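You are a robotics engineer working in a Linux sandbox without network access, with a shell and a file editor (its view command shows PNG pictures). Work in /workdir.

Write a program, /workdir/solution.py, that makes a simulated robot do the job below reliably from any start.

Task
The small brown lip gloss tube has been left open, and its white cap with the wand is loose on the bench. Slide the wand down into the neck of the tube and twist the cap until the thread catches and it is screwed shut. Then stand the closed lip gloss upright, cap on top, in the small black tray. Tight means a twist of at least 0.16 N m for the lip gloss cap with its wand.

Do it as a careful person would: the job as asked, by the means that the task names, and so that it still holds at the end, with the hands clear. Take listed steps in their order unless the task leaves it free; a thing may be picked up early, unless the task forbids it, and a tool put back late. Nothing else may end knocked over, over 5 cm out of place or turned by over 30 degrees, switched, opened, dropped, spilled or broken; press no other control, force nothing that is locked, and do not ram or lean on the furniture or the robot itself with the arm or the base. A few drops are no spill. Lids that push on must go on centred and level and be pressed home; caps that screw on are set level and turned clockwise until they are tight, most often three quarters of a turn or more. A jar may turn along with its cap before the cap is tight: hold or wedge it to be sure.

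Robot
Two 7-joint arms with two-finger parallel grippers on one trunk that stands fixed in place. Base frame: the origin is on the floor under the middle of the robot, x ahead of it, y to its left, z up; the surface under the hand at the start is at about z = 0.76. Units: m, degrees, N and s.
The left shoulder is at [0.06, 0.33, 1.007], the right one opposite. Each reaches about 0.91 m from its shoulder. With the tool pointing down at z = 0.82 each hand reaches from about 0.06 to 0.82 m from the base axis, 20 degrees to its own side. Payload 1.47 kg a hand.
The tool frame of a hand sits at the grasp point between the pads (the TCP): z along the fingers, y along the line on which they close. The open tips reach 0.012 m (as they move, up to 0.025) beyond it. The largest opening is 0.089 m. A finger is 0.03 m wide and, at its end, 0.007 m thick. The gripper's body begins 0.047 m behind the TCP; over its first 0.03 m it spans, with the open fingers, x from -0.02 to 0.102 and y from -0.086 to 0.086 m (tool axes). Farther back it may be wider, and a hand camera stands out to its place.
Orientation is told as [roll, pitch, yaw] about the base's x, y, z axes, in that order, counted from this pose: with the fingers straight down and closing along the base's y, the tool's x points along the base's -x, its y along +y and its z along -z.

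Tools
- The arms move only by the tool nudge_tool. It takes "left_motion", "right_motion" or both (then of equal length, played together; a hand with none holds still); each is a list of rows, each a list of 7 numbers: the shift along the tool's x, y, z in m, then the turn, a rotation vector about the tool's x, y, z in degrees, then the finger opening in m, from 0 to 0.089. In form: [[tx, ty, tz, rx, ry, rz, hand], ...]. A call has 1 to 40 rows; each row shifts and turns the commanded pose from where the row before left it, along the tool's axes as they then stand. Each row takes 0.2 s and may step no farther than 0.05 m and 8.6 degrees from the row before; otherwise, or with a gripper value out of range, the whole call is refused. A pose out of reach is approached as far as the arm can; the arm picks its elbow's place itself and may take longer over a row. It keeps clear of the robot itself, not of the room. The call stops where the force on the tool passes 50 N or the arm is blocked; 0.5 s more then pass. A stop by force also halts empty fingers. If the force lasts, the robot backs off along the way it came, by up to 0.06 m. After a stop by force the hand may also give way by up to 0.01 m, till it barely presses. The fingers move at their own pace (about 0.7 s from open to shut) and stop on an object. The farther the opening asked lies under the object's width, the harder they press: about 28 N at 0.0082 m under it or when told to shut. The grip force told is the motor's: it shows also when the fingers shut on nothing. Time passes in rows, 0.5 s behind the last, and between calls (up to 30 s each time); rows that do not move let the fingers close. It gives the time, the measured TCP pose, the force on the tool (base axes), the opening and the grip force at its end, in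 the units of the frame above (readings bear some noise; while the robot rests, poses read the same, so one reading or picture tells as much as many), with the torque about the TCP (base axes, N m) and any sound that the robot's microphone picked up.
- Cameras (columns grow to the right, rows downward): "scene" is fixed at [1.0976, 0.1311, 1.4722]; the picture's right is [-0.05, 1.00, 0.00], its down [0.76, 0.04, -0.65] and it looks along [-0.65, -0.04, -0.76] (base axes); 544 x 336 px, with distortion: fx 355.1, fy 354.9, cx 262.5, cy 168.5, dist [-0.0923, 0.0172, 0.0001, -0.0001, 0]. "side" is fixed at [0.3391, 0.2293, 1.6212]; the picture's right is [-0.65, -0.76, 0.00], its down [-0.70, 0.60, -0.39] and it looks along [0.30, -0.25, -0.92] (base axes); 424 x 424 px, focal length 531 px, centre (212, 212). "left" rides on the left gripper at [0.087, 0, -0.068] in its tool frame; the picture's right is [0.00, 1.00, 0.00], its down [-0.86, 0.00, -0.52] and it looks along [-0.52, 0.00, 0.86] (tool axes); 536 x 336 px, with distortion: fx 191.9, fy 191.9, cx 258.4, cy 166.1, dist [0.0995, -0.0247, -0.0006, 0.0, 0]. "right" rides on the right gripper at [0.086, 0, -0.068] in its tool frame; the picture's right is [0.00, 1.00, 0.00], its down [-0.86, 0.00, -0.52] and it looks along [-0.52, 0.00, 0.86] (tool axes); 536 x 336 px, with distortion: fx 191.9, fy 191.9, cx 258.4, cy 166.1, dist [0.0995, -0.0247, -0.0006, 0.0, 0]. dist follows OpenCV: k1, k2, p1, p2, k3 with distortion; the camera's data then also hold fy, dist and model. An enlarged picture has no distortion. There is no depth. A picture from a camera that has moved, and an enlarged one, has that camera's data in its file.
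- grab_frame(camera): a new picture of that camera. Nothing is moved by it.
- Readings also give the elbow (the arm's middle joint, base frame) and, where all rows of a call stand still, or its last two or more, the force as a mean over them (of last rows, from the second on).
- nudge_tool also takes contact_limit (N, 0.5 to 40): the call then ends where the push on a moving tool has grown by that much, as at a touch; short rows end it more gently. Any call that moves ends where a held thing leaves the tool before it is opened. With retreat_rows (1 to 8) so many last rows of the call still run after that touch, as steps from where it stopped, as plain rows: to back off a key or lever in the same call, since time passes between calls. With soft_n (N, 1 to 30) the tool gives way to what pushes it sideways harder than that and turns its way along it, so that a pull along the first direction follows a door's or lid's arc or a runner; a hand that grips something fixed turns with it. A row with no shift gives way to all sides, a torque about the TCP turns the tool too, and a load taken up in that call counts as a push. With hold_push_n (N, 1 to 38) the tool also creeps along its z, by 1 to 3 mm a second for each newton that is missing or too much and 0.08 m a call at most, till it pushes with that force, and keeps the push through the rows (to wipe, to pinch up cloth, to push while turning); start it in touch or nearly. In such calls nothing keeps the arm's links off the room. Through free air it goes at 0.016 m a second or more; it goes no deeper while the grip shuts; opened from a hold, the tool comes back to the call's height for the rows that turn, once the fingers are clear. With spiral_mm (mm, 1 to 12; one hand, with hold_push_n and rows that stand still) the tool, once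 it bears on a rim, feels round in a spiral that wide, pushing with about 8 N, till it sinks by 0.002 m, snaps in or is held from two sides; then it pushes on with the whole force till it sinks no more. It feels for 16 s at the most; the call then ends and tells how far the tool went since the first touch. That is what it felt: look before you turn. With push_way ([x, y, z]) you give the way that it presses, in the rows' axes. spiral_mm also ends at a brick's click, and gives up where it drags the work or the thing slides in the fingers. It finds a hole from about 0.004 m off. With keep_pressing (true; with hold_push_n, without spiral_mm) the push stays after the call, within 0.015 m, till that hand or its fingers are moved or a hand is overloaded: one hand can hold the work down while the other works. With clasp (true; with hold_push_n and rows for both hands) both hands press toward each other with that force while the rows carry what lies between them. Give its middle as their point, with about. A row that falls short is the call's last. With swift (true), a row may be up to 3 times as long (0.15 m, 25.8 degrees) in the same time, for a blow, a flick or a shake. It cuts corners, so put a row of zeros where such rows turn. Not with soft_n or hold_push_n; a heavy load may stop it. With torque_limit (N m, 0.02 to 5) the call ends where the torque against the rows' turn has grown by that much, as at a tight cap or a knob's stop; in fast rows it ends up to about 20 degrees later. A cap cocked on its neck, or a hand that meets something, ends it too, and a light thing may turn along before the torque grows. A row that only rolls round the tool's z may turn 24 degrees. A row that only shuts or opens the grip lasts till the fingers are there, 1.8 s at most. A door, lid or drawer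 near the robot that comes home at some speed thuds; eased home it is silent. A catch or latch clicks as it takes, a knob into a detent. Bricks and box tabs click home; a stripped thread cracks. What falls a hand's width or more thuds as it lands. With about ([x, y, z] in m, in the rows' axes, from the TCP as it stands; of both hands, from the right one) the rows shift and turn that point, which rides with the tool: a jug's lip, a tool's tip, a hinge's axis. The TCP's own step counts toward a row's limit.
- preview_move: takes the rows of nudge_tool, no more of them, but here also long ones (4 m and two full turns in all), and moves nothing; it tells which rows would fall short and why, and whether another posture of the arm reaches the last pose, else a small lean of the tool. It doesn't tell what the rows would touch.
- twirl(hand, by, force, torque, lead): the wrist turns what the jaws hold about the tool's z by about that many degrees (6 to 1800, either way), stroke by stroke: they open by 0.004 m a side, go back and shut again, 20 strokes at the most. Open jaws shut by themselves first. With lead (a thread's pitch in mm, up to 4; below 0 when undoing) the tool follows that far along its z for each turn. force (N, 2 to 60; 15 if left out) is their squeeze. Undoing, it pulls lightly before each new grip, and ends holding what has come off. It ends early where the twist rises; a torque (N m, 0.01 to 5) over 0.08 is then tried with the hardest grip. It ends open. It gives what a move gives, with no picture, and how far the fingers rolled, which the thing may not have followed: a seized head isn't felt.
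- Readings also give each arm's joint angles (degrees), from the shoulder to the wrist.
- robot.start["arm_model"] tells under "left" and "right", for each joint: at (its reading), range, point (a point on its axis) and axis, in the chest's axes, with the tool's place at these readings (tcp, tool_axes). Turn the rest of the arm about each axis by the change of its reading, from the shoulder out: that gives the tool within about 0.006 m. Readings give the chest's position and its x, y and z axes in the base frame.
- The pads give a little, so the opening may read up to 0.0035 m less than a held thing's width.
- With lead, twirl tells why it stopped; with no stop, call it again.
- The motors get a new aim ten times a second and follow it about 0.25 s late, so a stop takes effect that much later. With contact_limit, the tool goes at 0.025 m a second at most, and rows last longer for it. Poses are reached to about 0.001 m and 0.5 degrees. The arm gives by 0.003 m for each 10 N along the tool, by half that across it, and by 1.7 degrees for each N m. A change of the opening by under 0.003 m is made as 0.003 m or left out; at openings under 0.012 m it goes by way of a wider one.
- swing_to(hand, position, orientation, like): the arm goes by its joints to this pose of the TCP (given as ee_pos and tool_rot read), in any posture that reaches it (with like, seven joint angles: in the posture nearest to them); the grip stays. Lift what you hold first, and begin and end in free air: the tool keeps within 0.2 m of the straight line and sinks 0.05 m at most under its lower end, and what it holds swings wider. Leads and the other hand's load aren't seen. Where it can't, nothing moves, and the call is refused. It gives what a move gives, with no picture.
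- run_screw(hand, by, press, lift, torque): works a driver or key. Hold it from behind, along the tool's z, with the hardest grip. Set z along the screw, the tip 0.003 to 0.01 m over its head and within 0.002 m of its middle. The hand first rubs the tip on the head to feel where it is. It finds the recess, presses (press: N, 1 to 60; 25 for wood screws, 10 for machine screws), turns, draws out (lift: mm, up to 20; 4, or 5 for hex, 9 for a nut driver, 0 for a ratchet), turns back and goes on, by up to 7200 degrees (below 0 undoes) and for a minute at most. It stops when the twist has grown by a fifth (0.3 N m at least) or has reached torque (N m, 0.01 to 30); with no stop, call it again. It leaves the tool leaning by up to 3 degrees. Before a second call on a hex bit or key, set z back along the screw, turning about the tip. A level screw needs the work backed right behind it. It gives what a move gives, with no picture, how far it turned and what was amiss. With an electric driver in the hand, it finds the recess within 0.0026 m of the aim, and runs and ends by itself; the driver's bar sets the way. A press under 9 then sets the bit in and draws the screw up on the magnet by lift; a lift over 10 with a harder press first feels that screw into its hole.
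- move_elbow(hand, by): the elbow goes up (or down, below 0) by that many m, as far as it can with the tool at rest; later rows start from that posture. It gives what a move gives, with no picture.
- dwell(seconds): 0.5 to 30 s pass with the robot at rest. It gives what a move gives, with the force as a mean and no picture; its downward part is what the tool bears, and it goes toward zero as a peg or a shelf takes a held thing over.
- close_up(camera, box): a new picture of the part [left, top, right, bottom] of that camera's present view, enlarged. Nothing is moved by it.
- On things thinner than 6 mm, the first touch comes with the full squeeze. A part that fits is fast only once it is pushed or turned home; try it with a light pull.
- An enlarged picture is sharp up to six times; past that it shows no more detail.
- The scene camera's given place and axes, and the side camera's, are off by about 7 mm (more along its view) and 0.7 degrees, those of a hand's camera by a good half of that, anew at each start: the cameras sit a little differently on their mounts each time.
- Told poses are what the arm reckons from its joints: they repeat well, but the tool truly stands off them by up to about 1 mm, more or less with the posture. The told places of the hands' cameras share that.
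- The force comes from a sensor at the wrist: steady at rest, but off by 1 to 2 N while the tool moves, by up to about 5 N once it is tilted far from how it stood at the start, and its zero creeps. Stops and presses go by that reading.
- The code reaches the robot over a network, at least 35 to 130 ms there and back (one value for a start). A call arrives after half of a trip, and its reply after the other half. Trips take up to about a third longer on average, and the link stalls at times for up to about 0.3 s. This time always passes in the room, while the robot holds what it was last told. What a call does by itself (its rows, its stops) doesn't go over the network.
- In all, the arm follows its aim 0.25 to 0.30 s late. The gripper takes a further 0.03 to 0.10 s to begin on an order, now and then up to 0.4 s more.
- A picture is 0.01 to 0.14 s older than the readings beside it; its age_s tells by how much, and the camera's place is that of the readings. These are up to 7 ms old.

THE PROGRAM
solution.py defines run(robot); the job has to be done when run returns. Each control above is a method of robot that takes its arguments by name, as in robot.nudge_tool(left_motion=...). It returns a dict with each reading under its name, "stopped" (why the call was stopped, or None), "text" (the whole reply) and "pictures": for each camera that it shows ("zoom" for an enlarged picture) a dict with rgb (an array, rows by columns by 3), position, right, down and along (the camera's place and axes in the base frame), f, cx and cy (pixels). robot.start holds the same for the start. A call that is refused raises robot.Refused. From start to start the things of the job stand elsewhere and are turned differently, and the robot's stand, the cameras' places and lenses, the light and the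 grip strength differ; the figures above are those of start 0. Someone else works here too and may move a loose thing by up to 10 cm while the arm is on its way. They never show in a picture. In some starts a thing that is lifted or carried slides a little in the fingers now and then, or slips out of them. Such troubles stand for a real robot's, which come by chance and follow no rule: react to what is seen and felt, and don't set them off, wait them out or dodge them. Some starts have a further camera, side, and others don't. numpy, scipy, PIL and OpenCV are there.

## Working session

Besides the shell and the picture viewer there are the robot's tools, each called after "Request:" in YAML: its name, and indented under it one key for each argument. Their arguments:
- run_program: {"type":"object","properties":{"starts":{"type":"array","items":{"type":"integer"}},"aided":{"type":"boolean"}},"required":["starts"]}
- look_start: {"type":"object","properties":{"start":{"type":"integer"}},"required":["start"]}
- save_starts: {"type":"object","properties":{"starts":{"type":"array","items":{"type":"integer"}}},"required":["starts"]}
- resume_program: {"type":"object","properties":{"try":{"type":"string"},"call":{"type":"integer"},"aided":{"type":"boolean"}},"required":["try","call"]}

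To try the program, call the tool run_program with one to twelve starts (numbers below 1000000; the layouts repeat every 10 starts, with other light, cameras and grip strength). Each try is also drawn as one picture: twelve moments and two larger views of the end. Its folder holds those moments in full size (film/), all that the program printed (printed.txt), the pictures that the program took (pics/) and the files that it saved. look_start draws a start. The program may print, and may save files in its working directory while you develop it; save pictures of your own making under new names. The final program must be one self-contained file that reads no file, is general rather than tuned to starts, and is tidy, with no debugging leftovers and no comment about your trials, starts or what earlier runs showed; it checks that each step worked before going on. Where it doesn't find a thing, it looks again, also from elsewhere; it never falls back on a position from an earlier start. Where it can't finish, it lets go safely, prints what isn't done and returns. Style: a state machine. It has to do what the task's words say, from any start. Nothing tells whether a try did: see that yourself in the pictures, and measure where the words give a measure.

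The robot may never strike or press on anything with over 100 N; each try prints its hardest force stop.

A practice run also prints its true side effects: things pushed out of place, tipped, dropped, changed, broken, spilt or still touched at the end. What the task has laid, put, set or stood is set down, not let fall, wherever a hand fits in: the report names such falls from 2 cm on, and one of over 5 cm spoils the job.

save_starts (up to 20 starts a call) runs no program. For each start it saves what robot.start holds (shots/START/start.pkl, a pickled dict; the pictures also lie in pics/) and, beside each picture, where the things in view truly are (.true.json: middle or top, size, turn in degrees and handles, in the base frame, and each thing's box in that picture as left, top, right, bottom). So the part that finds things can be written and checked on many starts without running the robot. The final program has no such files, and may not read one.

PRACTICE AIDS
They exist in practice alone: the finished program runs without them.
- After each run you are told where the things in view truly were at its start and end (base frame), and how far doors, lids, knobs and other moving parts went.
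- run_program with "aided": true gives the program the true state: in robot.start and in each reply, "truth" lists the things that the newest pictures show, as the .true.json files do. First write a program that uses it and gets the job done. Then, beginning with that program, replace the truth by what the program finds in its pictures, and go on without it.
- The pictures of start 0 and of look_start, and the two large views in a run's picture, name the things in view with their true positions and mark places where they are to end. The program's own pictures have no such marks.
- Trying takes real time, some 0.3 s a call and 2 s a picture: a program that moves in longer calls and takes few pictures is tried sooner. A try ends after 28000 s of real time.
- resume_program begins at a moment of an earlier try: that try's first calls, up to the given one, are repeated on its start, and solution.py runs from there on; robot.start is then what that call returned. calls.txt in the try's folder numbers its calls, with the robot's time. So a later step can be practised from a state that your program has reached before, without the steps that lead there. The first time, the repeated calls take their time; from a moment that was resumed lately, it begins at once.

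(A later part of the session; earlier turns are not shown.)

View /workdir/dev/m.png

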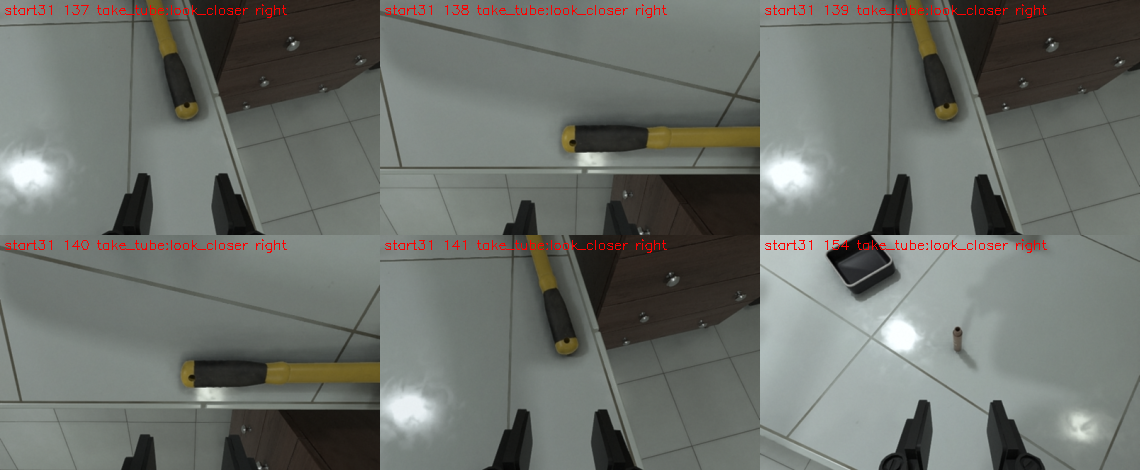

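```bash
cd /workdir; cat dev/src/00_head.py; cat dev/src/10_view.py
```

```text
"""Close the lip gloss and stand it upright in the black tray.

One hand (the holder) takes the tube and turns it upright. The other (the
capper) takes the cap, slides the wand into the neck, lets go, comes back from
above and screws the cap tight. It then takes the closed lip gloss over and
sets it down in the tray. Each state checks its result and names the next one.
"""
import itertools
from collections import Counter, namedtuple

import cv2
import numpy as np
from scipy.spatial.transform import Rotation

UP = np.array([0.0, 0.0, 1.0])
TOOL_DOWN = np.diag([-1.0, 1.0, -1.0])
BENCH = 0.76
PICK_OPENING = 0.04
FINGER_TIP = 0.0235   # how far the nearly shut fingers reach beyond the TCP
ARM_LENGTH, WRIST_BACK, WRIST_ASIDE = 0.64, 0.247, 0.076   # the length leaves the elbow a little bent


class Trouble(Exception):
    """A step did not work; the message says which and how."""


class Slip(Trouble):
    """A thing has left the hand that held it."""


# ---------------------------------------------------------------- geometry

def unit(v):
    v = np.asarray(v, float)
    return v / np.linalg.norm(v)


def spin(degrees):
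    """Rotation matrix of a rotation vector given in degrees."""
    return cv2.Rodrigues(np.radians(np.asarray(degrees, float)))[0]


def spin_of(matrix):
    """Rotation vector, in degrees, of a rotation matrix."""
    return np.degrees(Rotation.from_matrix(matrix).as_rotvec())


def angle_between(a, b):
    return float(np.degrees(np.arctan2(np.linalg.norm(np.cross(a, b)), np.dot(a, b))))


def level(azimuth):
    return np.array([np.cos(np.radians(azimuth)), np.sin(np.radians(azimuth)), 0.0])


def azimuth_of(v):
    return float(np.degrees(np.arctan2(v[1], v[0])))


def wrap(degrees):
    return (degrees + 180.0) % 360.0 - 180.0


def apart(a, b):
    """Level distance between two points."""
    return float(np.linalg.norm((a - b)[:2]))


def at_height(point, height):
    return np.array([point[0], point[1], height])


def pointing(azimuth, dip, bank=0.0):
    """Tool axes: fingers toward azimuth, dip degrees under level, camera on top, and all banked about the azimuth."""
    z = level(azimuth) * np.cos(np.radians(dip)) - UP * np.sin(np.radians(dip))
    y = level(azimuth - 90.0)
    return spin(bank * level(azimuth)) @ np.stack([np.cross(y, z), y, z], axis=1)


def stance_of(rot):
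    """The azimuth, dip and bank of these tool axes."""
    _, y, z = rot.T
    azimuth = azimuth_of(y) + 90.0
    dip, bank = np.degrees([np.arctan2(z @ np.cross(level(azimuth), y), z @ level(azimuth)), np.arcsin(-y[2])])
    return azimuth, float(dip), float(bank)


def box_around(middle, half):
    return middle + np.array(list(itertools.product((-1, 1), repeat=3))) * half


class Rod(namedtuple("Rod", "foot up")):
    """The place of a long round thing: its lower end and its direction."""

    def at(self, height):
        return self.foot + height * self.up

    def seen_from(self, pose):
        return Rod(pose[1].T @ (self.foot - pose[0]), pose[1].T @ self.up)

    def carried_by(self, pose):
        return Rod(pose[0] + pose[1] @ self.foot, pose[1] @ self.up)


class Sighting(namedtuple("Sighting", "name posture middle rod")):
    """A thing at rest: "lying", "leaning" or "standing", with the point to take it by."""

    @property
    def stands(self):
        return self.posture == "standing"

    def agrees(self, other, tolerance):
        return self.name == other.name and apart(self.middle, other.middle) < tolerance


# ------------------------------------------------------------------ shapes

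# A round part: its ends and radius, the colour measure that shows it and the least contrast it has.
Part = namedtuple("Part", "low high radius measure contrast")

RADIUS, SHOULDER, MOUTH = 0.0068, 0.0515, 0.0605
WAND_LENGTH, CAP_LENGTH = 0.0725, 0.0275
BODY = Part(0.0, SHOULDER, 0.0067, "warm", 0.05)
NECK = Part(SHOULDER, MOUTH, 0.0044, "warm", 0.05)
HOLE = Part(MOUTH, MOUTH, 0.0032, "shade", 0.2)
TIP = Part(0.0, 0.011, 0.002, "red", 0.08)
STEM = Part(0.011, 0.04, 0.0013, "either", 0.04)
CAP = Part(WAND_LENGTH - CAP_LENGTH, WAND_LENGTH, RADIUS, "warm", 0.03)
CAP_ON = CAP._replace(low=SHOULDER, high=SHOULDER + CAP_LENGTH)
CAP_IN_HAND = CAP_ON._replace(measure="either", contrast=0.05)
SHAPES = {"tube": (BODY, NECK), "wand": (TIP, CAP), "lip gloss": (BODY, CAP_ON)}
GRIP_HEIGHT = {"tube": 0.02, "wand": 0.062, "lip gloss": 0.02}

TRAY_HALF, TRAY_FLOOR, TRAY_RIM = 0.046, BENCH + 0.003, BENCH + 0.024

# Straight pieces of a finger's outline at the pick opening, in mm: tool x, y from the pad's face, tool z.
FINGER = np.array([[[15, 10.7, -12], [15, 10.7, 3.4]], [[15, 9.9, 4.9], [15, 7.8, 4.9]],
                   [[15, 7.2, 7], [15, 7.2, 20]], [[15, 6.2, 21.9], [15, 3.2, 21.9]],
                   [[13, 0, 22.5], [-12, 0, 22.5]], [[-14.9, 0, 18], [-14.9, 0, -8]]]) / 1000


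# ------------------------------------------------------------------ vision

def sample(image, pixels):
    """The image at these (column, row) places; NaN outside it."""
    flat = np.asarray(pixels, np.float32).reshape(-1, pixels.shape[-2], 2)
    values = [cv2.remap(image, flat[i:i + 30000], None, cv2.INTER_LINEAR, borderValue=np.nan)
              for i in range(0, len(flat), 30000)]
    return np.concatenate(values).reshape(pixels.shape[:-1])


class Camera:
    """Where a camera stands and how it projects."""

    def __init__(self, picture):
        self.size = np.array(np.shape(picture["rgb"])[1::-1], float)
        self.origin = np.array(picture["position"], float)
        self.axes = np.array([picture["right"], picture["down"], picture["along"]], float)
        self.focal = np.array([picture["f"], picture.get("fy", picture["f"])], float)
        self.centre = np.array([picture["cx"], picture["cy"]], float)
        self.dist = np.asarray(picture.get("dist", np.zeros(5)), float)

    def depth(self, points):
        return (np.asarray(points) - self.origin) @ self.axes[2]

    def scale(self, point):
        """Pixels to the metre at this point."""
        return self.focal[0] / max(self.depth(point), 0.01)

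    def project(self, points):
        local = (np.asarray(points) - self.origin) @ self.axes.T
        depth = np.maximum(local[..., 2], 1e-3)
        x, y = local[..., 0] / depth, local[..., 1] / depth
        k1, k2, p1, p2, k3 = self.dist
        r2 = np.minimum(x * x + y * y, 2.5)
        gain = 1 + r2 * (k1 + r2 * (k2 + r2 * k3))
        bent = [x * gain + 2 * p1 * x * y + p2 * (r2 + 2 * x * x), y * gain + 2 * p2 * x * y + p1 * (r2 + 2 * y * y)]
        return np.stack(bent, axis=-1) * self.focal + self.centre

    def frame(self, points):
        """The box of the picture's shape that holds these points, as far as they are in view."""
        pixels = np.clip(self.project(points), 0, self.size)
        low, high = pixels.min(axis=0), pixels.max(axis=0)
        half = self.size / 2 * max(((high - low) / self.size).max(), 1 / 6)
        middle = np.clip((low + high) / 2, half, self.size - half)
        return np.r_[middle - half, middle + half]


class View(Camera):
    """A picture, with measures of its colours that hardly depend on the light's strength."""

    def __init__(self, picture):
        super().__init__(picture)
        rgb = np.asarray(picture["rgb"], np.float32)
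        brightness = cv2.GaussianBlur(rgb.mean(axis=2), (0, 0), 0.7)
        usual = max(float(np.percentile(brightness, 75)), 20.0)
        white = np.maximum(np.percentile(rgb, 75, axis=(0, 1)), 20.0).astype(np.float32)
        balanced = np.minimum(rgb / white, 250.0 / white.max())
        red, green, blue = cv2.split(cv2.GaussianBlur(np.log(balanced + 0.4), (0, 0), 1.0))
        self.measures = {"red": red - green, "warm": red - blue, "dark": -brightness / usual,
                         "shade": -np.log(brightness + 0.1 * usual), "either": green}

    def read(self, measure, points):
        return sample(self.measures[measure], self.project(points))


# Points of an outline in a picture, with their outward directions, and how that part is told from its surroundings.
Edge = namedtuple("Edge", "pixels normals seen scale measure contrast")


def normals_of(tangents):
    return tangents[:, ::-1] * [-1, 1] / (np.linalg.norm(tangents, axis=1, keepdims=True) + 1e-12)


def rod_edges(view, parts, rod, lowest=0.0):
    """The outline of each round part above the lowest height, less what meets another part."""
    across = unit(np.cross(rod.up, view.origin - rod.foot))
    frame = np.array([across, np.cross(across, rod.up), rod.up])
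    eye = frame @ (view.origin - rod.foot)
    arc = np.radians(np.linspace(20, 160, 8))
    edges = []
    for part in parts:
        heights = np.linspace(max(part.low, lowest), part.high, 12)[1:-1]
        points = [np.c_[np.full(10, side * part.radius), np.zeros(10), heights] for side in (1, -1)]
        tangents = [np.tile(UP, (20, 1))]
        for height, turned_away in ((part.high, eye[2] < part.high), (part.low, eye[2] > part.low)):
            side = 1 if turned_away else -1
            points.append(np.c_[part.radius * np.cos(arc), side * part.radius * np.sin(arc), np.full(8, height)])
            tangents.append(np.c_[-np.sin(arc), side * np.cos(arc), np.zeros(8)])
        points, tangents = np.vstack(points), np.vstack(tangents)
        pixels = view.project(rod.foot + points @ frame)
        normals = normals_of(view.project(rod.foot + (points + 1e-4 * tangents) @ frame) - pixels)
        normals *= np.sign(((pixels - pixels.mean(axis=0)) * normals).sum(axis=1))[:, None]
        seen, rays = points[:, 2] >= lowest, points - eye
        seen[:20] &= part is not HOLE
        for other in parts:
            if other is not part and HOLE not in (part, other):
                ends = np.sort((np.array([[other.low - 5e-4], [other.high + 5e-4]]) - eye[2]) / (rays[:, 2] + 1e-9), axis=0)
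                nearest = np.clip(-(rays[:, :2] @ eye[:2]) / (rays[:, :2] ** 2).sum(axis=1), *ends)
                seen &= np.linalg.norm(eye[:2] + nearest[:, None] * rays[:, :2], axis=1) > other.radius + 5e-4
        edges.append(Edge(pixels, normals, seen, view.scale(rod.at(part.high)), part.measure, part.contrast))
    return edges


def finger_edges(view, pose, width):
    edges = []
    for side in (1, -1):
        ends = (FINGER + [0, width / 2, 0]) * [1, side, 1]
        pixels = view.project(pose[0] + np.linspace(ends[:, 0], ends[:, 1], 6, axis=1) @ pose[1].T)
        normals = np.repeat(side * normals_of(pixels[:, -1] - pixels[:, 0]), 6, axis=0)
        edges.append(Edge(pixels.reshape(-1, 2), normals, np.ones(len(normals), bool), view.scale(pose[0]), "dark", 0.2))
    return edges


def fall_across(view, edge, pixels, gap):
    """By how much the edge's measure falls from just inside these places to just outside."""
    image, normals = view.measures[edge.measure], gap * edge.normals
    fall = sample(image, pixels - normals) - sample(image, pixels + normals)
    return np.abs(fall) if edge.measure == "either" else fall


def nearest_edge(view, edge, reach):
    """For each outline point: how far outward the picture's edge lies (m), and whether there is one."""
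    count = int(max(3, reach * edge.scale))
    places = edge.pixels + np.arange(-count, count + 1)[:, None, None] * edge.normals
    falls = np.nan_to_num(fall_across(view, edge, places, max(1.0, 0.0003 * edge.scale)))
    best, each = np.clip(falls.argmax(axis=0), 1, 2 * count - 1), np.arange(falls.shape[1])
    before, peak, after = falls[best - 1, each], falls[best, each], falls[best + 1, each]
    offsets = best - count + np.clip((before - after) / np.minimum(2 * (before - 2 * peak + after), -1e-9), -1, 1)
    strength = fall_across(view, edge, edge.pixels + offsets[:, None] * edge.normals, max(2.5, 0.0007 * edge.scale))
    return offsets / edge.scale, edge.seen & (np.nan_to_num(strength) > edge.contrast)


def fit(view, outline, spans, grain=0.001):
    """Find the lengths, each within about its span, that put outline(lengths) on the picture's edges.

    Also returns for each part the share of its outline that then lies on an edge.
    """
    spans = np.asarray(spans, float)

    def traced(lengths):
        moved = [outline(lengths + step) for step in 1e-5 * np.eye(len(spans))]
        for k, edge in enumerate(outline(lengths)):
            yield edge, np.stack([other[k].pixels - edge.pixels for other in moved]) / 1e-5

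    trials = np.array(list(itertools.product(*(grain * np.arange(-n, n + 1) for n in (spans / grain).astype(int)))))
    scores = -0.05 * np.abs(trials / spans).sum(axis=1)
    for edge, slopes in traced(np.zeros(len(spans))):
        falls = fall_across(view, edge, edge.pixels + np.tensordot(trials, slopes, 1), max(1.5, 0.8 * grain * edge.scale))
        scores += np.clip(np.nan_to_num(falls) / (3 * edge.contrast), -1, 1) @ edge.seen / max(edge.seen.sum(), 10)
    lengths = trials[scores.argmax()]
    for reach in (0.0012, 0.001, 0.0007, 0.0007):
        rows, offsets = [np.diag(0.0004 / spans)], [-0.0004 * lengths / spans]
        for edge, slopes in traced(lengths):
            offset, found = nearest_edge(view, edge, reach)
            weight = found / np.sqrt(1 + (offset / max(reach / 2, 1 / edge.scale)) ** 2)
            rows.append(weight[:, None] * (slopes * edge.normals).sum(axis=2).T / edge.scale)
            offsets.append(weight * offset)
        lengths = lengths + np.linalg.lstsq(np.vstack(rows), np.concatenate(offsets), rcond=None)[0]
    shares = []
    for edge in outline(lengths):
        offset, found = nearest_edge(view, edge, 0.001)
        shares.append((found & (np.abs(offset) < max(0.0007, 1.5 / edge.scale))).sum() / max(edge.seen.sum(), 1))
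    return lengths, np.array(shares)


def fit_rod(view, parts, guess, spans, lowest=0.0, ahead=None, sideways=None):
    """Refine a rod's place in one picture. The spans: ahead, sideways, and the swing of its ends to the side."""
    middle, half = (lowest + parts[-1].high) / 2, (parts[-1].high - lowest) / 2
    ahead = guess.up if ahead is None else ahead
    sideways = unit(np.cross(guess.up, view.origin - guess.foot)) if sideways is None else sideways

    def placed(lengths):
        up = unit(half * guess.up + lengths[2] * sideways)
        return Rod(guess.at(middle) + lengths[0] * ahead + lengths[1] * sideways - middle * up, up)

    lengths, shares = fit(view, lambda lengths: rod_edges(view, parts, placed(lengths), lowest), spans)
    return placed(lengths), shares


def cap_rim(view, tube):
    """The height on the tube at which its brown ends, along the side that faces the camera."""
    across = unit(np.cross(tube.up, view.origin - tube.foot))
    heights = np.arange(SHOULDER - 0.012, MOUTH + 0.012, 0.0002)
    front = tube.at(heights[:, None]) + RADIUS * np.cross(across, tube.up)
    red = np.nan_to_num(view.read("red", front + np.linspace(-0.002, 0.002, 9)[:, None, None] * across)).mean(axis=0)
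    return heights[14 + np.convolve(red, np.repeat([-1, 1], 15), "valid").argmax()]


def cross_bearings(views, rods, height):
    """The rod that two pictures agree on. The first tells how far along its axis this height lies."""
    planes = [np.cross(rod.up, rod.foot - view.origin) for view, rod in zip(views, rods)]
    up = unit(np.cross(*planes))
    up *= np.sign(up @ rods[0].up)
    eye = views[0].origin
    sight = rods[0].at(height) - eye
    return Rod(eye + sight * ((rods[1].foot - eye) @ planes[1]) / (sight @ planes[1]) - height * up, up)


def patches(view, measure, height, excess):
    """Patches in which a measure stands out from the bench, laid out at this height: middle, sides and direction."""
    pitch, corner = 0.0015, np.array([0.25, -0.55])
    plane = corner + pitch * np.stack(np.mgrid[:480, :734], axis=-1)
    values = view.read(measure, np.dstack([plane, np.full(plane.shape[:2], height)]))
    if np.isfinite(values).sum() < 100:
        return
    mask = (np.nan_to_num(values - np.nanmedian(values)) > excess).astype(np.uint8)
    if measure == "dark":
        mask = cv2.morphologyEx(mask, cv2.MORPH_CLOSE, np.ones((5, 5), np.uint8))
    for contour in cv2.findContours(mask, cv2.RETR_LIST, cv2.CHAIN_APPROX_SIMPLE)[0]:
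        middle, sides, angle = cv2.minAreaRect(np.ascontiguousarray(contour[:, 0, ::-1]))
        yield (at_height(corner + pitch * np.array(middle), height), pitch * (np.sort(sides) + 1),
               level(angle if sides[0] >= sides[1] else angle + 90.0))


def guess_wand(view, tip):
    """The lying wand that has its red tip here: its cap is where the bench looks warmer than on both sides."""
    ways = np.array([level(azimuth) for azimuth in range(0, 360, 3)])
    caps = tip + ways[:, None] * (np.linspace(CAP.low + 0.003, CAP.high - 0.003, 8)[:, None] - TIP.high / 2)
    warmth = [np.nan_to_num(view.read("warm", caps + offset * np.cross(UP, ways)[:, None]))
              for offset in (-0.011, -0.004, 0.004, 0.011)]
    gain = np.minimum(warmth[1] - warmth[0], warmth[2] - warmth[3])
    up = ways[np.clip(gain, -0.07, 0.07).mean(axis=1).argmax()]
    return Rod(tip - TIP.high / 2 * up, up)


def guess_resting(view, name, tray):
    """Ways in which a thing may rest that would explain the picture's red or brown patches."""
    if name == "wand":
        for middle, (width, length), _ in patches(view, "red", BENCH + RADIUS, 0.13):
            if 0.004 < length < 0.02 and width < 0.01:
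                yield "lying", guess_wand(view, middle)
        return
    brown = MOUTH if name == "tube" else SHOULDER
    for excess in (0.055, 0.085):
        for middle, (width, length), along in patches(view, "red", BENCH + RADIUS, excess):
            if 0.008 < width < 0.024:
                if 0.04 < length < 0.08:
                    yield from (("lying", Rod(middle - brown / 2 * up, up)) for up in (along, -along))
                if 0.028 < length < 0.08 and apart(middle, tray) < 1.6 * TRAY_HALF:
                    yield "leaning", Rod(middle - SHOULDER / 2 * along, along)
                slope = (view.origin - middle) / (view.origin - middle)[2]
                if 0.4 < length / (brown * np.hypot(*slope[:2]) + 2 * RADIUS) < 1.5:
                    yield "standing", Rod(at_height(middle + (brown / 2 - RADIUS) * slope, BENCH), UP)


def find_resting(view, name, tray, known=()):
    """The best sighting in this picture of a thing that lies or stands on the bench or leans on the tray, or None."""
    parts, matches, enough = SHAPES[name], [], 0.55 if known else 0.66
    for posture, rod in (*known, *guess_resting(view, name, tray)):
        if posture == "lying":
            rod, shares = fit_rod(view, parts, rod, [0.005] * 3, sideways=np.cross(UP, rod.up))
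            score, height = (shares.min() + shares.mean()) / 2, GRIP_HEIGHT[name]
        elif posture == "standing":
            hidden = 0.02 if apart(rod.foot, tray) < 1.6 * TRAY_HALF else 0.0
            rod, shares = fit_rod(view, parts, rod, [0.012, 0.012, 0.00001], hidden, level(0), level(90))
            score, height = shares.min() - 0.05, parts[-1].high - 0.014
        else:
            score, height = enough, SHOULDER / 2
        matches.append((score, Sighting(name, posture, rod.at(height), rod)))
    score, sighting = max(matches, key=lambda match: match[0], default=(0.0, None))
    return sighting if score >= enough else None


def dark_share(view, middle):
    """How much of a ring as wide as the tray's floor is dark, against the bench around it."""
    ways, middle = np.array([level(azimuth) for azimuth in range(0, 360, 10)]), at_height(middle, (BENCH + TRAY_RIM) / 2)
    around = np.nan_to_num(view.read("dark", middle + 2 * TRAY_HALF * ways))
    return np.mean(view.read("dark", middle + 0.7 * TRAY_HALF * ways) - np.percentile(around, 25) > 0.35)


def find_tray(view):
    """A sighting of the black tray, with the middle of its floor, if this picture shows the whole tray."""
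    for middle, (width, length), along in patches(view, "dark", (BENCH + TRAY_RIM) / 2, 0.45):
        walls = (TRAY_RIM - BENCH) * apart(view.origin, middle) / (view.origin - middle)[2]
        if 1.7 * TRAY_HALF < width and length < min(2.3 * TRAY_HALF, 1.15 * width) + walls:
            ways = np.array([level(azimuth_of(along) + azimuth) for azimuth in range(0, 360, 10)])
            inside = view.read("dark", middle + 0.6 * TRAY_HALF * ways)
            around = view.read("dark", middle + (0.6 * length + 0.015) * ways)
            if np.isfinite(around).mean() > 0.8 and np.mean(np.median(inside) - around > 0.35) > 0.7:
                return Sighting("tray", "standing", at_height(middle, TRAY_FLOOR), None)
    return None
```

```bash
cd /workdir; cat dev/src/20_arm.py; cat dev/hook.py; cat dev/build.sh; cat dev/ed.py
```

```text
# -------------------------------------------------------------------- arms

class Arm:
    """One arm: its readings, its commanded pose, its moves and what it holds."""

    def __init__(self, rig, name):
        self.rig, self.name = rig, name
        self.side = 1.0 if name == "right" else -1.0
        start = rig.robot.start
        self.shoulder = start["chest position"] + np.dot(start["arm_model"][name]["point"][0], start["chest axes"])
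        self.aim = self.pose
        self.opening = PICK_OPENING
        self.holds, self.load, self.well_held = None, None, False
        self.camera_shift = np.zeros(3)

    def read(self, key):
        return np.array(self.rig.readings[f"{self.name}_{key}"], float)

    @property
    def pose(self):
        rot = Rotation.from_euler("xyz", self.read("tool_rot"), degrees=True)
        return self.read("ee_pos"), rot.as_matrix() @ TOOL_DOWN

    @property
    def held(self):
        """Where the held thing is in the room."""
        return self.load.carried_by(self.pose)

    @property
    def dip(self):
        return stance_of(self.aim[1])[1]

    @property
    def upright_dip(self):
        """The dip at which the held thing stands upright."""
        return -np.degrees(np.arctan2(self.load.up[2], self.load.up[0]))

    @property
    def covered(self):
        """The height up to which the fingers hide the held tube."""
        return min(0.017 - self.load.foot @ self.load.up, SHOULDER - 0.006)

    def bearing(self, point):
        """The azimuth at which the hand points straight away from its shoulder."""
        return azimuth_of(point - self.shoulder)

    def along(self, point, way):
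        """The azimuth that sets the tool's x this way at a point, as far as the last joint allows."""
        bearing = self.bearing(point)
        return bearing + np.clip(wrap(azimuth_of(way) - bearing), -170.0, 170.0)

    def spot(self, inward, radius, height):
        """A point by its distance from the shoulder and its angle toward the other arm."""
        return at_height(self.shoulder + radius * level(self.side * inward), height)

    def play(self, rows, **options):
        """Play rows; returns why the robot stopped, or None."""
        for first in range(0, len(rows), 40):
            part = [[*map(float, row), self.opening] for row in rows[first:first + 40]]
            stopped = self.rig.call("nudge_tool", **{self.name + "_motion": part}, **options)["stopped"]
            if stopped:
                return stopped
        return None

    def beyond_reach(self, position, fingers):
        """By how much a position lies beyond the arm's reach, with the fingers pointing this way."""
        hand = position - WRIST_BACK * fingers - self.shoulder
        return np.hypot(hand @ fingers, np.linalg.norm(np.cross(hand, fingers)) - WRIST_ASIDE) - ARM_LENGTH

    def glide(self, position, stance, step, **options):
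        """Go straight to a pose, turning the way round that the last joint allows."""
        if self.beyond_reach(position, pointing(*stance)[:, 2]) > 0.004:
            raise Trouble(f"a place is out of the {self.name} hand's reach")
        start, before = self.aim[0], stance_of(self.aim[1])
        rolled = -self.side * self.read("joint angles")[6] if self.dip > 60 else 0.0
        swung = rolled + wrap(before[0] - self.bearing(start) - rolled)
        swing = swung + wrap(stance[0] - self.bearing(position) - swung)
        if abs(swing) > 183.0:
            swing = wrap(swing)
        first = np.r_[start, self.bearing(start) + swung, before[1:]]
        last = np.r_[position, self.bearing(position) + swing, stance[1:]]
        count = 1 + int(max(np.linalg.norm(last[:3] - first[:3]) / step, np.linalg.norm(last[3:] - first[3:]) / 7.0))
        poses = [self.aim] + [(p[:3], pointing(*p[3:])) for p in np.linspace(first, last, count + 1)[1:]]
        self.aim = poses[-1]
        return self.play([np.r_[r.T @ (q - p), spin_of(r.T @ s)] for (p, r), (q, s) in zip(poses, poses[1:])], **options)

    def move(self, position, *stance, within=0.002):
        """Move through free air, to a new azimuth, dip and bank if given, and check that the tool arrived."""
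        stance = (*stance, 0.0)[:3] if stance else stance_of(self.aim[1])
        for _ in range(3):
            stopped = self.glide(position, stance, 0.025)
            if stopped:
                raise Trouble(f"the {self.name} hand was {stopped}")
            off = np.linalg.norm(self.pose[0] - position)
            askew = np.linalg.norm(spin_of(self.pose[1].T @ self.aim[1]))
            if off < within and askew < 1.0:
                return
            self.aim = self.pose
        if off > 0.004 or askew > 2.0:
            raise Trouble(f"the {self.name} hand fell {off * 1000:.0f} mm and {askew:.0f} degrees short")

    def rise(self, height):
        """Go up to this height, unless higher already; once off the bench, draw in as far as the reach demands."""
        if self.aim[0][2] < BENCH + 0.05:
            self.move(at_height(self.aim[0], BENCH + 0.06), within=0.004)
        if self.aim[0][2] < height - 0.005:
            target, stance = at_height(self.aim[0], height), (stance_of(self.aim[1])[0], 90.0 if self.dip > 60 else self.dip)
            excess = max(self.beyond_reach(target, pointing(*stance)[:, 2]) + 0.005, 0.0)
            self.move(target - excess * level(self.bearing(target)), *stance, within=0.004)

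    def travel(self, position, dip, azimuth=None):
        """A longer move. The hand points away from its shoulder while its dip changes."""
        if abs(dip - self.dip) > 25.0:
            if abs(wrap(stance_of(self.aim[1])[0] - self.bearing(self.aim[0]))) > 3.0:
                self.move(self.aim[0], self.bearing(self.aim[0]), self.dip, within=0.004)
            self.move(position, self.bearing(position), dip, within=0.004)
        self.move(position, self.bearing(position) if azimuth is None else azimuth, dip)

    def feel(self, position, limit, step):
        """Move gently toward a position; True if something was touched on the way."""
        return self.glide(position, stance_of(self.aim[1]), step, contact_limit=limit) is not None

    def sink(self, height):
        """Go down gently until the fingertips are at this height, or just off what they meet."""
        position, rot = self.aim
        if self.feel(at_height(position, height - FINGER_TIP * rot[2, 2]), limit=3.0, step=0.003):
            self.move(self.aim[0] + 0.001 * UP)

    def back_off(self, distance):
        self.move(self.aim[0] - distance * self.aim[1][:, 2])

    def upright_pose(self, height, point, azimuth):
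        """Position, azimuth and dip that stand the held thing upright with this height of it at the point."""
        return point - pointing(azimuth, self.upright_dip) @ self.load.at(height), azimuth, self.upright_dip

    def open(self, opening=PICK_OPENING):
        self.holds, self.opening = None, opening
        self.play([np.zeros(6)])

    def shut(self):
        """Shut the fingers and check that a part of the lip gloss lies between them."""
        self.opening = 0.0
        self.play([np.zeros(6)])
        if not 0.011 < self.read("width") < 0.016:
            raise Trouble(f"the {self.name} hand shut to {self.read('width') * 1000:.1f} mm")

    def grasp(self, name, rod):
        self.shut()
        self.holds, self.load, self.well_held = name, rod.seen_from(self.pose), True

    def calibrate(self):
        """Find how far the hand's camera sits from its told place, from its view of the open fingers."""
        position, rot = self.pose
        view = self.rig.look(self.name, position + box_around([0.005, 0.0, 0.008], [0.02, 0.04, 0.018]) @ rot.T)
        shift, shares = fit(view, lambda shift: finger_edges(view, (position - rot @ shift, rot), self.read("width")),
                            [0.015, 0.006, 0.015], grain=0.0015)
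        if shares.min() > 0.6:
            self.camera_shift = self.camera_shift + shift


class Rig:
    """The robot: its newest readings, its two arms and its cameras."""

    def __init__(self, robot):
        self.robot, self.readings = robot, robot.start
        self.arms = {name: Arm(self, name) for name in ("left", "right")}
        self.first_poses = {name: arm.pose for name, arm in self.arms.items()}
        self.cameras = [*self.arms, *(name for name in robot.start["pictures"] if name not in self.arms)]

    def call(self, tool, **arguments):
        """Use a control, keep its readings, and notice a thing that has left a hand."""
        reply = getattr(self.robot, tool)(**arguments)
        if "left_ee_pos" in reply:
            self.readings = reply
            for arm in self.arms.values():
                if reply["stopped"] or arguments.get("hand") == arm.name:
                    arm.aim = arm.pose
            for arm in self.arms.values():
                if arm.holds and arm.read("width") < 0.009:
                    lost, arm.holds = arm.holds, None
                    raise Slip(f"the {lost} slipped out of the {arm.name} hand")
        return reply

    def camera(self, name):
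        """The named camera as it stands now."""
        camera = Camera(self.robot.start["pictures"][name])
        if name in self.arms:
            (before, was), (position, rot) = self.first_poses[name], self.arms[name].pose
            camera.origin = position + rot @ (was.T @ (camera.origin - before) + self.arms[name].camera_shift)
            camera.axes = camera.axes @ was @ rot.T
        return camera

    def close_up(self, name, box):
        view = View(self.call("close_up", camera=name, box=[int(round(x)) for x in box])["pictures"]["zoom"])
        if name in self.arms:
            view.origin += self.arms[name].pose[1] @ self.arms[name].camera_shift
        return view

    def look(self, name, points):
        """An enlarged picture around these points."""
        return self.close_up(name, self.camera(name).frame(points))

    def scan(self, name):
        """All that a camera sees, as a whole and then in overlapping quarters."""
        size = np.tile(self.camera(name).size, 2)
        yield self.close_up(name, size * [0, 0, 1, 1])
        for top, left in itertools.product((0.25, 0.0, 0.5), repeat=2):
            yield self.close_up(name, size * [left, top, left + 0.5, top + 0.5])




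# ---- dev hook
import pickle, sys
np.set_printoptions(precision=2, suppress=True, linewidth=200)
LOG=[]; T={}; TAG=['']; NAMES={'lip gloss':'tube','lip gloss cap with its wand':'cap','black make-up tray':'tray'}
_call=Rig.call
def _logged(self,tool,**a):
    r=_call(self,tool,**a)
    for t in r.get('truth') or []:
        if t['name'] in NAMES: T[t['name']]=t
    if tool in('grab_frame','close_up'):
        f=sys._getframe(2); names=[]
        while f and len(names)<6: names.append(f.f_code.co_name); f=f.f_back
        tag=next((n for n in names if n not in('close_up','look','scan','<genexpr>','<listcomp>','confirmed','look_at','look_again')),'')
        LOG.append(dict(tag=TAG[0]+':'+tag,tool=tool,cam=a['camera'],pic=list(r['pictures'].values())[0],truth=dict(T),
            shift={k:x.camera_shift for k,x in self.arms.items()},load={k:None if x.load is None else tuple(x.load) for k,x in self.arms.items()},holds={k:x.holds for k,x in self.arms.items()},
            read={k:v for k,v in self.readings.items() if k not in('pictures','truth','text')}))
    elif 'short' in r.get('text','') or 'heard' in r.get('text',''):
        print('   !',[l[:170] for l in r['text'].split('\n') if 'short' in l or 'heard' in l])
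    return r
Rig.call=_logged
def _wrap(name):
    f=getattr(Job,name)
    def g(self):
        TAG[0]=name; print(f"[{self.rig.readings['time_s']:.0f}s pic{len(LOG)}] {name}",*[f"{a.name[0]}{a.read('joint angles').round().astype(int).tolist()}" for a in self.rig.arms.values()])
        return f(self)
    g.__name__=name; setattr(Job,name,g)
for n in 'get_ready take_tube take_wand put_by lift_cap size_up insert_wand screw_shut take_over set_down check_result take_stock give_up'.split(): _wrap(n)
_fit_rod=fit_rod
def fit_rod(view,parts,guess,spans,lowest=0.0,ahead=None,sideways=None):
    k=dict(lowest=lowest,ahead=ahead,sideways=sideways); r,s=_fit_rod(view,parts,guess,spans,**k)
    if sys._getframe(1).f_code.co_name!='find_resting': LOG[-1].setdefault('fits',[]).append((view.origin,[tuple(p) for p in parts],tuple(guess),spans,k,tuple(r),s))
    if sys._getframe(1).f_code.co_name not in('find_resting','<listcomp>','sight_tip_and_mouth'): print('   fit',sys._getframe(1).f_code.co_name,'d',(r.at(0.05)-guess.at(0.05))*1000,'lean',round(angle_between(r.up,UP),1),s)
    return r,s
_s=Job.sight_tip_and_mouth
def _s2(self):
    t,w=_s(self); print('   tip-mouth',(w.foot-t.at(MOUTH))*1000,'lean %.1f %.1f'%(angle_between(t.up,UP),angle_between(w.up,UP))); return t,w
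Job.sight_tip_and_mouth=_s2
def _spy(name,fmt):
    f=getattr(Job,name)
    def g(self,*a,**k):
        r=f(self,*a,**k); print('   ',name,fmt(self,r)); return r
    setattr(Job,name,g)
_spy('rim_by_touch',lambda s,r:round(r*1000,1)); _spy('rim_by_sight',lambda s,r:round(r*1000,1))
_spy('tighten',lambda s,r:(r,LAST.get('twirl'),LAST.get('stroke'),LAST.get('n'),LAST.get('grip')))
_spy('look_closer',lambda s,r:(r.name,r.posture,r.middle*1000))
LAST={}
_c2=Rig.call
def _c3(self,tool,**a):
    r=_c2(self,tool,**a)
    if tool=='twirl': LAST['twirl']=(str(r['stopped'])[-36:],r.get('fingers rolled')); LAST['n']=0
    if 'torque_limit' in a: LAST['stroke']=str(r['stopped'])[28:70]; LAST['n']+=1; LAST['grip']=(r['left_gripper_force'],r['right_gripper_force'])
    return r
Rig.call=_c3
for _n in ('grab','rake','pick','take_standing','lay_down'):
    def _mk(n):
        f=getattr(Job,n)
        def g(self,arm,*a,**k):
            print('    >',n,arm.name[0],{x:(T[y]['centre'],T[y]['tilt']) for y,x in NAMES.items() if y in T and 'centre' in T[y]} if n in('grab','rake') else '')
            return f(self,arm,*a,**k)
        setattr(Job,n,g)
    _mk(_n)
_sink=Arm.sink
def _sink2(self,h):
    _sink(self,h); p,r=self.pose; print('    sink',round(h,4),'tips',((p+FINGER_TIP*r[:,2])*1000).round(1),np.round(stance_of(r)))
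Arm.sink=_sink2
_spy('locate_tray',lambda s,r:(r,s.tray*1000,len(LOG)))
_ds=dark_share
def dark_share(v,m):
    r=_ds(v,m); print('    dark',LOG[-1]['cam'],round(r,2)); return r
CHAOS={}; RNG=[None]; DROPS=[0]
_play=Arm.play
def _chaos(self,rows,**o):
    if RNG[0] is None: RNG[0]=np.random.default_rng(int(abs(self.rig.robot.start['left_joint angles'][0])*10)+CHAOS.get('seed',0))
    p=CHAOS.get(TAG[0],CHAOS.get('any',0))
    if self.holds and not o and len(rows)>1 and DROPS[0]<CHAOS.get('most',0) and RNG[0].random()<1-(1-p)**len(rows):
        DROPS[0]+=1; k=int(RNG[0].integers(min(len(rows),36))); what,self.holds=self.holds,None
        part=[[*map(float,r),0.0 if i<k else 0.022] for i,r in enumerate(rows[:k+3])]
        self.rig.call('nudge_tool',**{self.name+'_motion':part}); self.aim=self.pose; self.opening=0.022
        raise Slip(f'CHAOS drop of {what} near {self.pose[0].round(2)}')
    return _play(self,rows,**o)
Arm.play=_chaos
START=[None]
import io,contextlib
def run(robot):
    out=io.StringIO()
    try:
        with contextlib.redirect_stdout(out): 
            job=Job(robot)
            if START[0]: START[0](job)
            job.run()
    finally:
        pickle.dump(LOG,open('log.pkl','wb')); open('trace.txt','w').write(out.getvalue())
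        print('\n'.join(l[:150] for l in out.getvalue().split('\n') if l[:1] not in '[ ' or 'tighten' in l))
#!/bin/sh
cd /workdir; cat dev/src/[0-9]*.py "$@" > solution.py; python3 -m py_compile solution.py && wc -l solution.py
H='dev/src/00_head.py'; V='dev/src/10_view.py'; A='dev/src/20_arm.py'; J='dev/src/30_job.py'
def sub(path, old, new):
    s=open(path).read(); assert s.count(old)==1,(path,s.count(old),old[:70]); open(path,'w').write(s.replace(old,new))
def between(path, first, after, new):
    s=open(path).read(); a=s.index(first); b=s.index(after,a+1); open(path,'w').write(s[:a]+new+s[b:])
```

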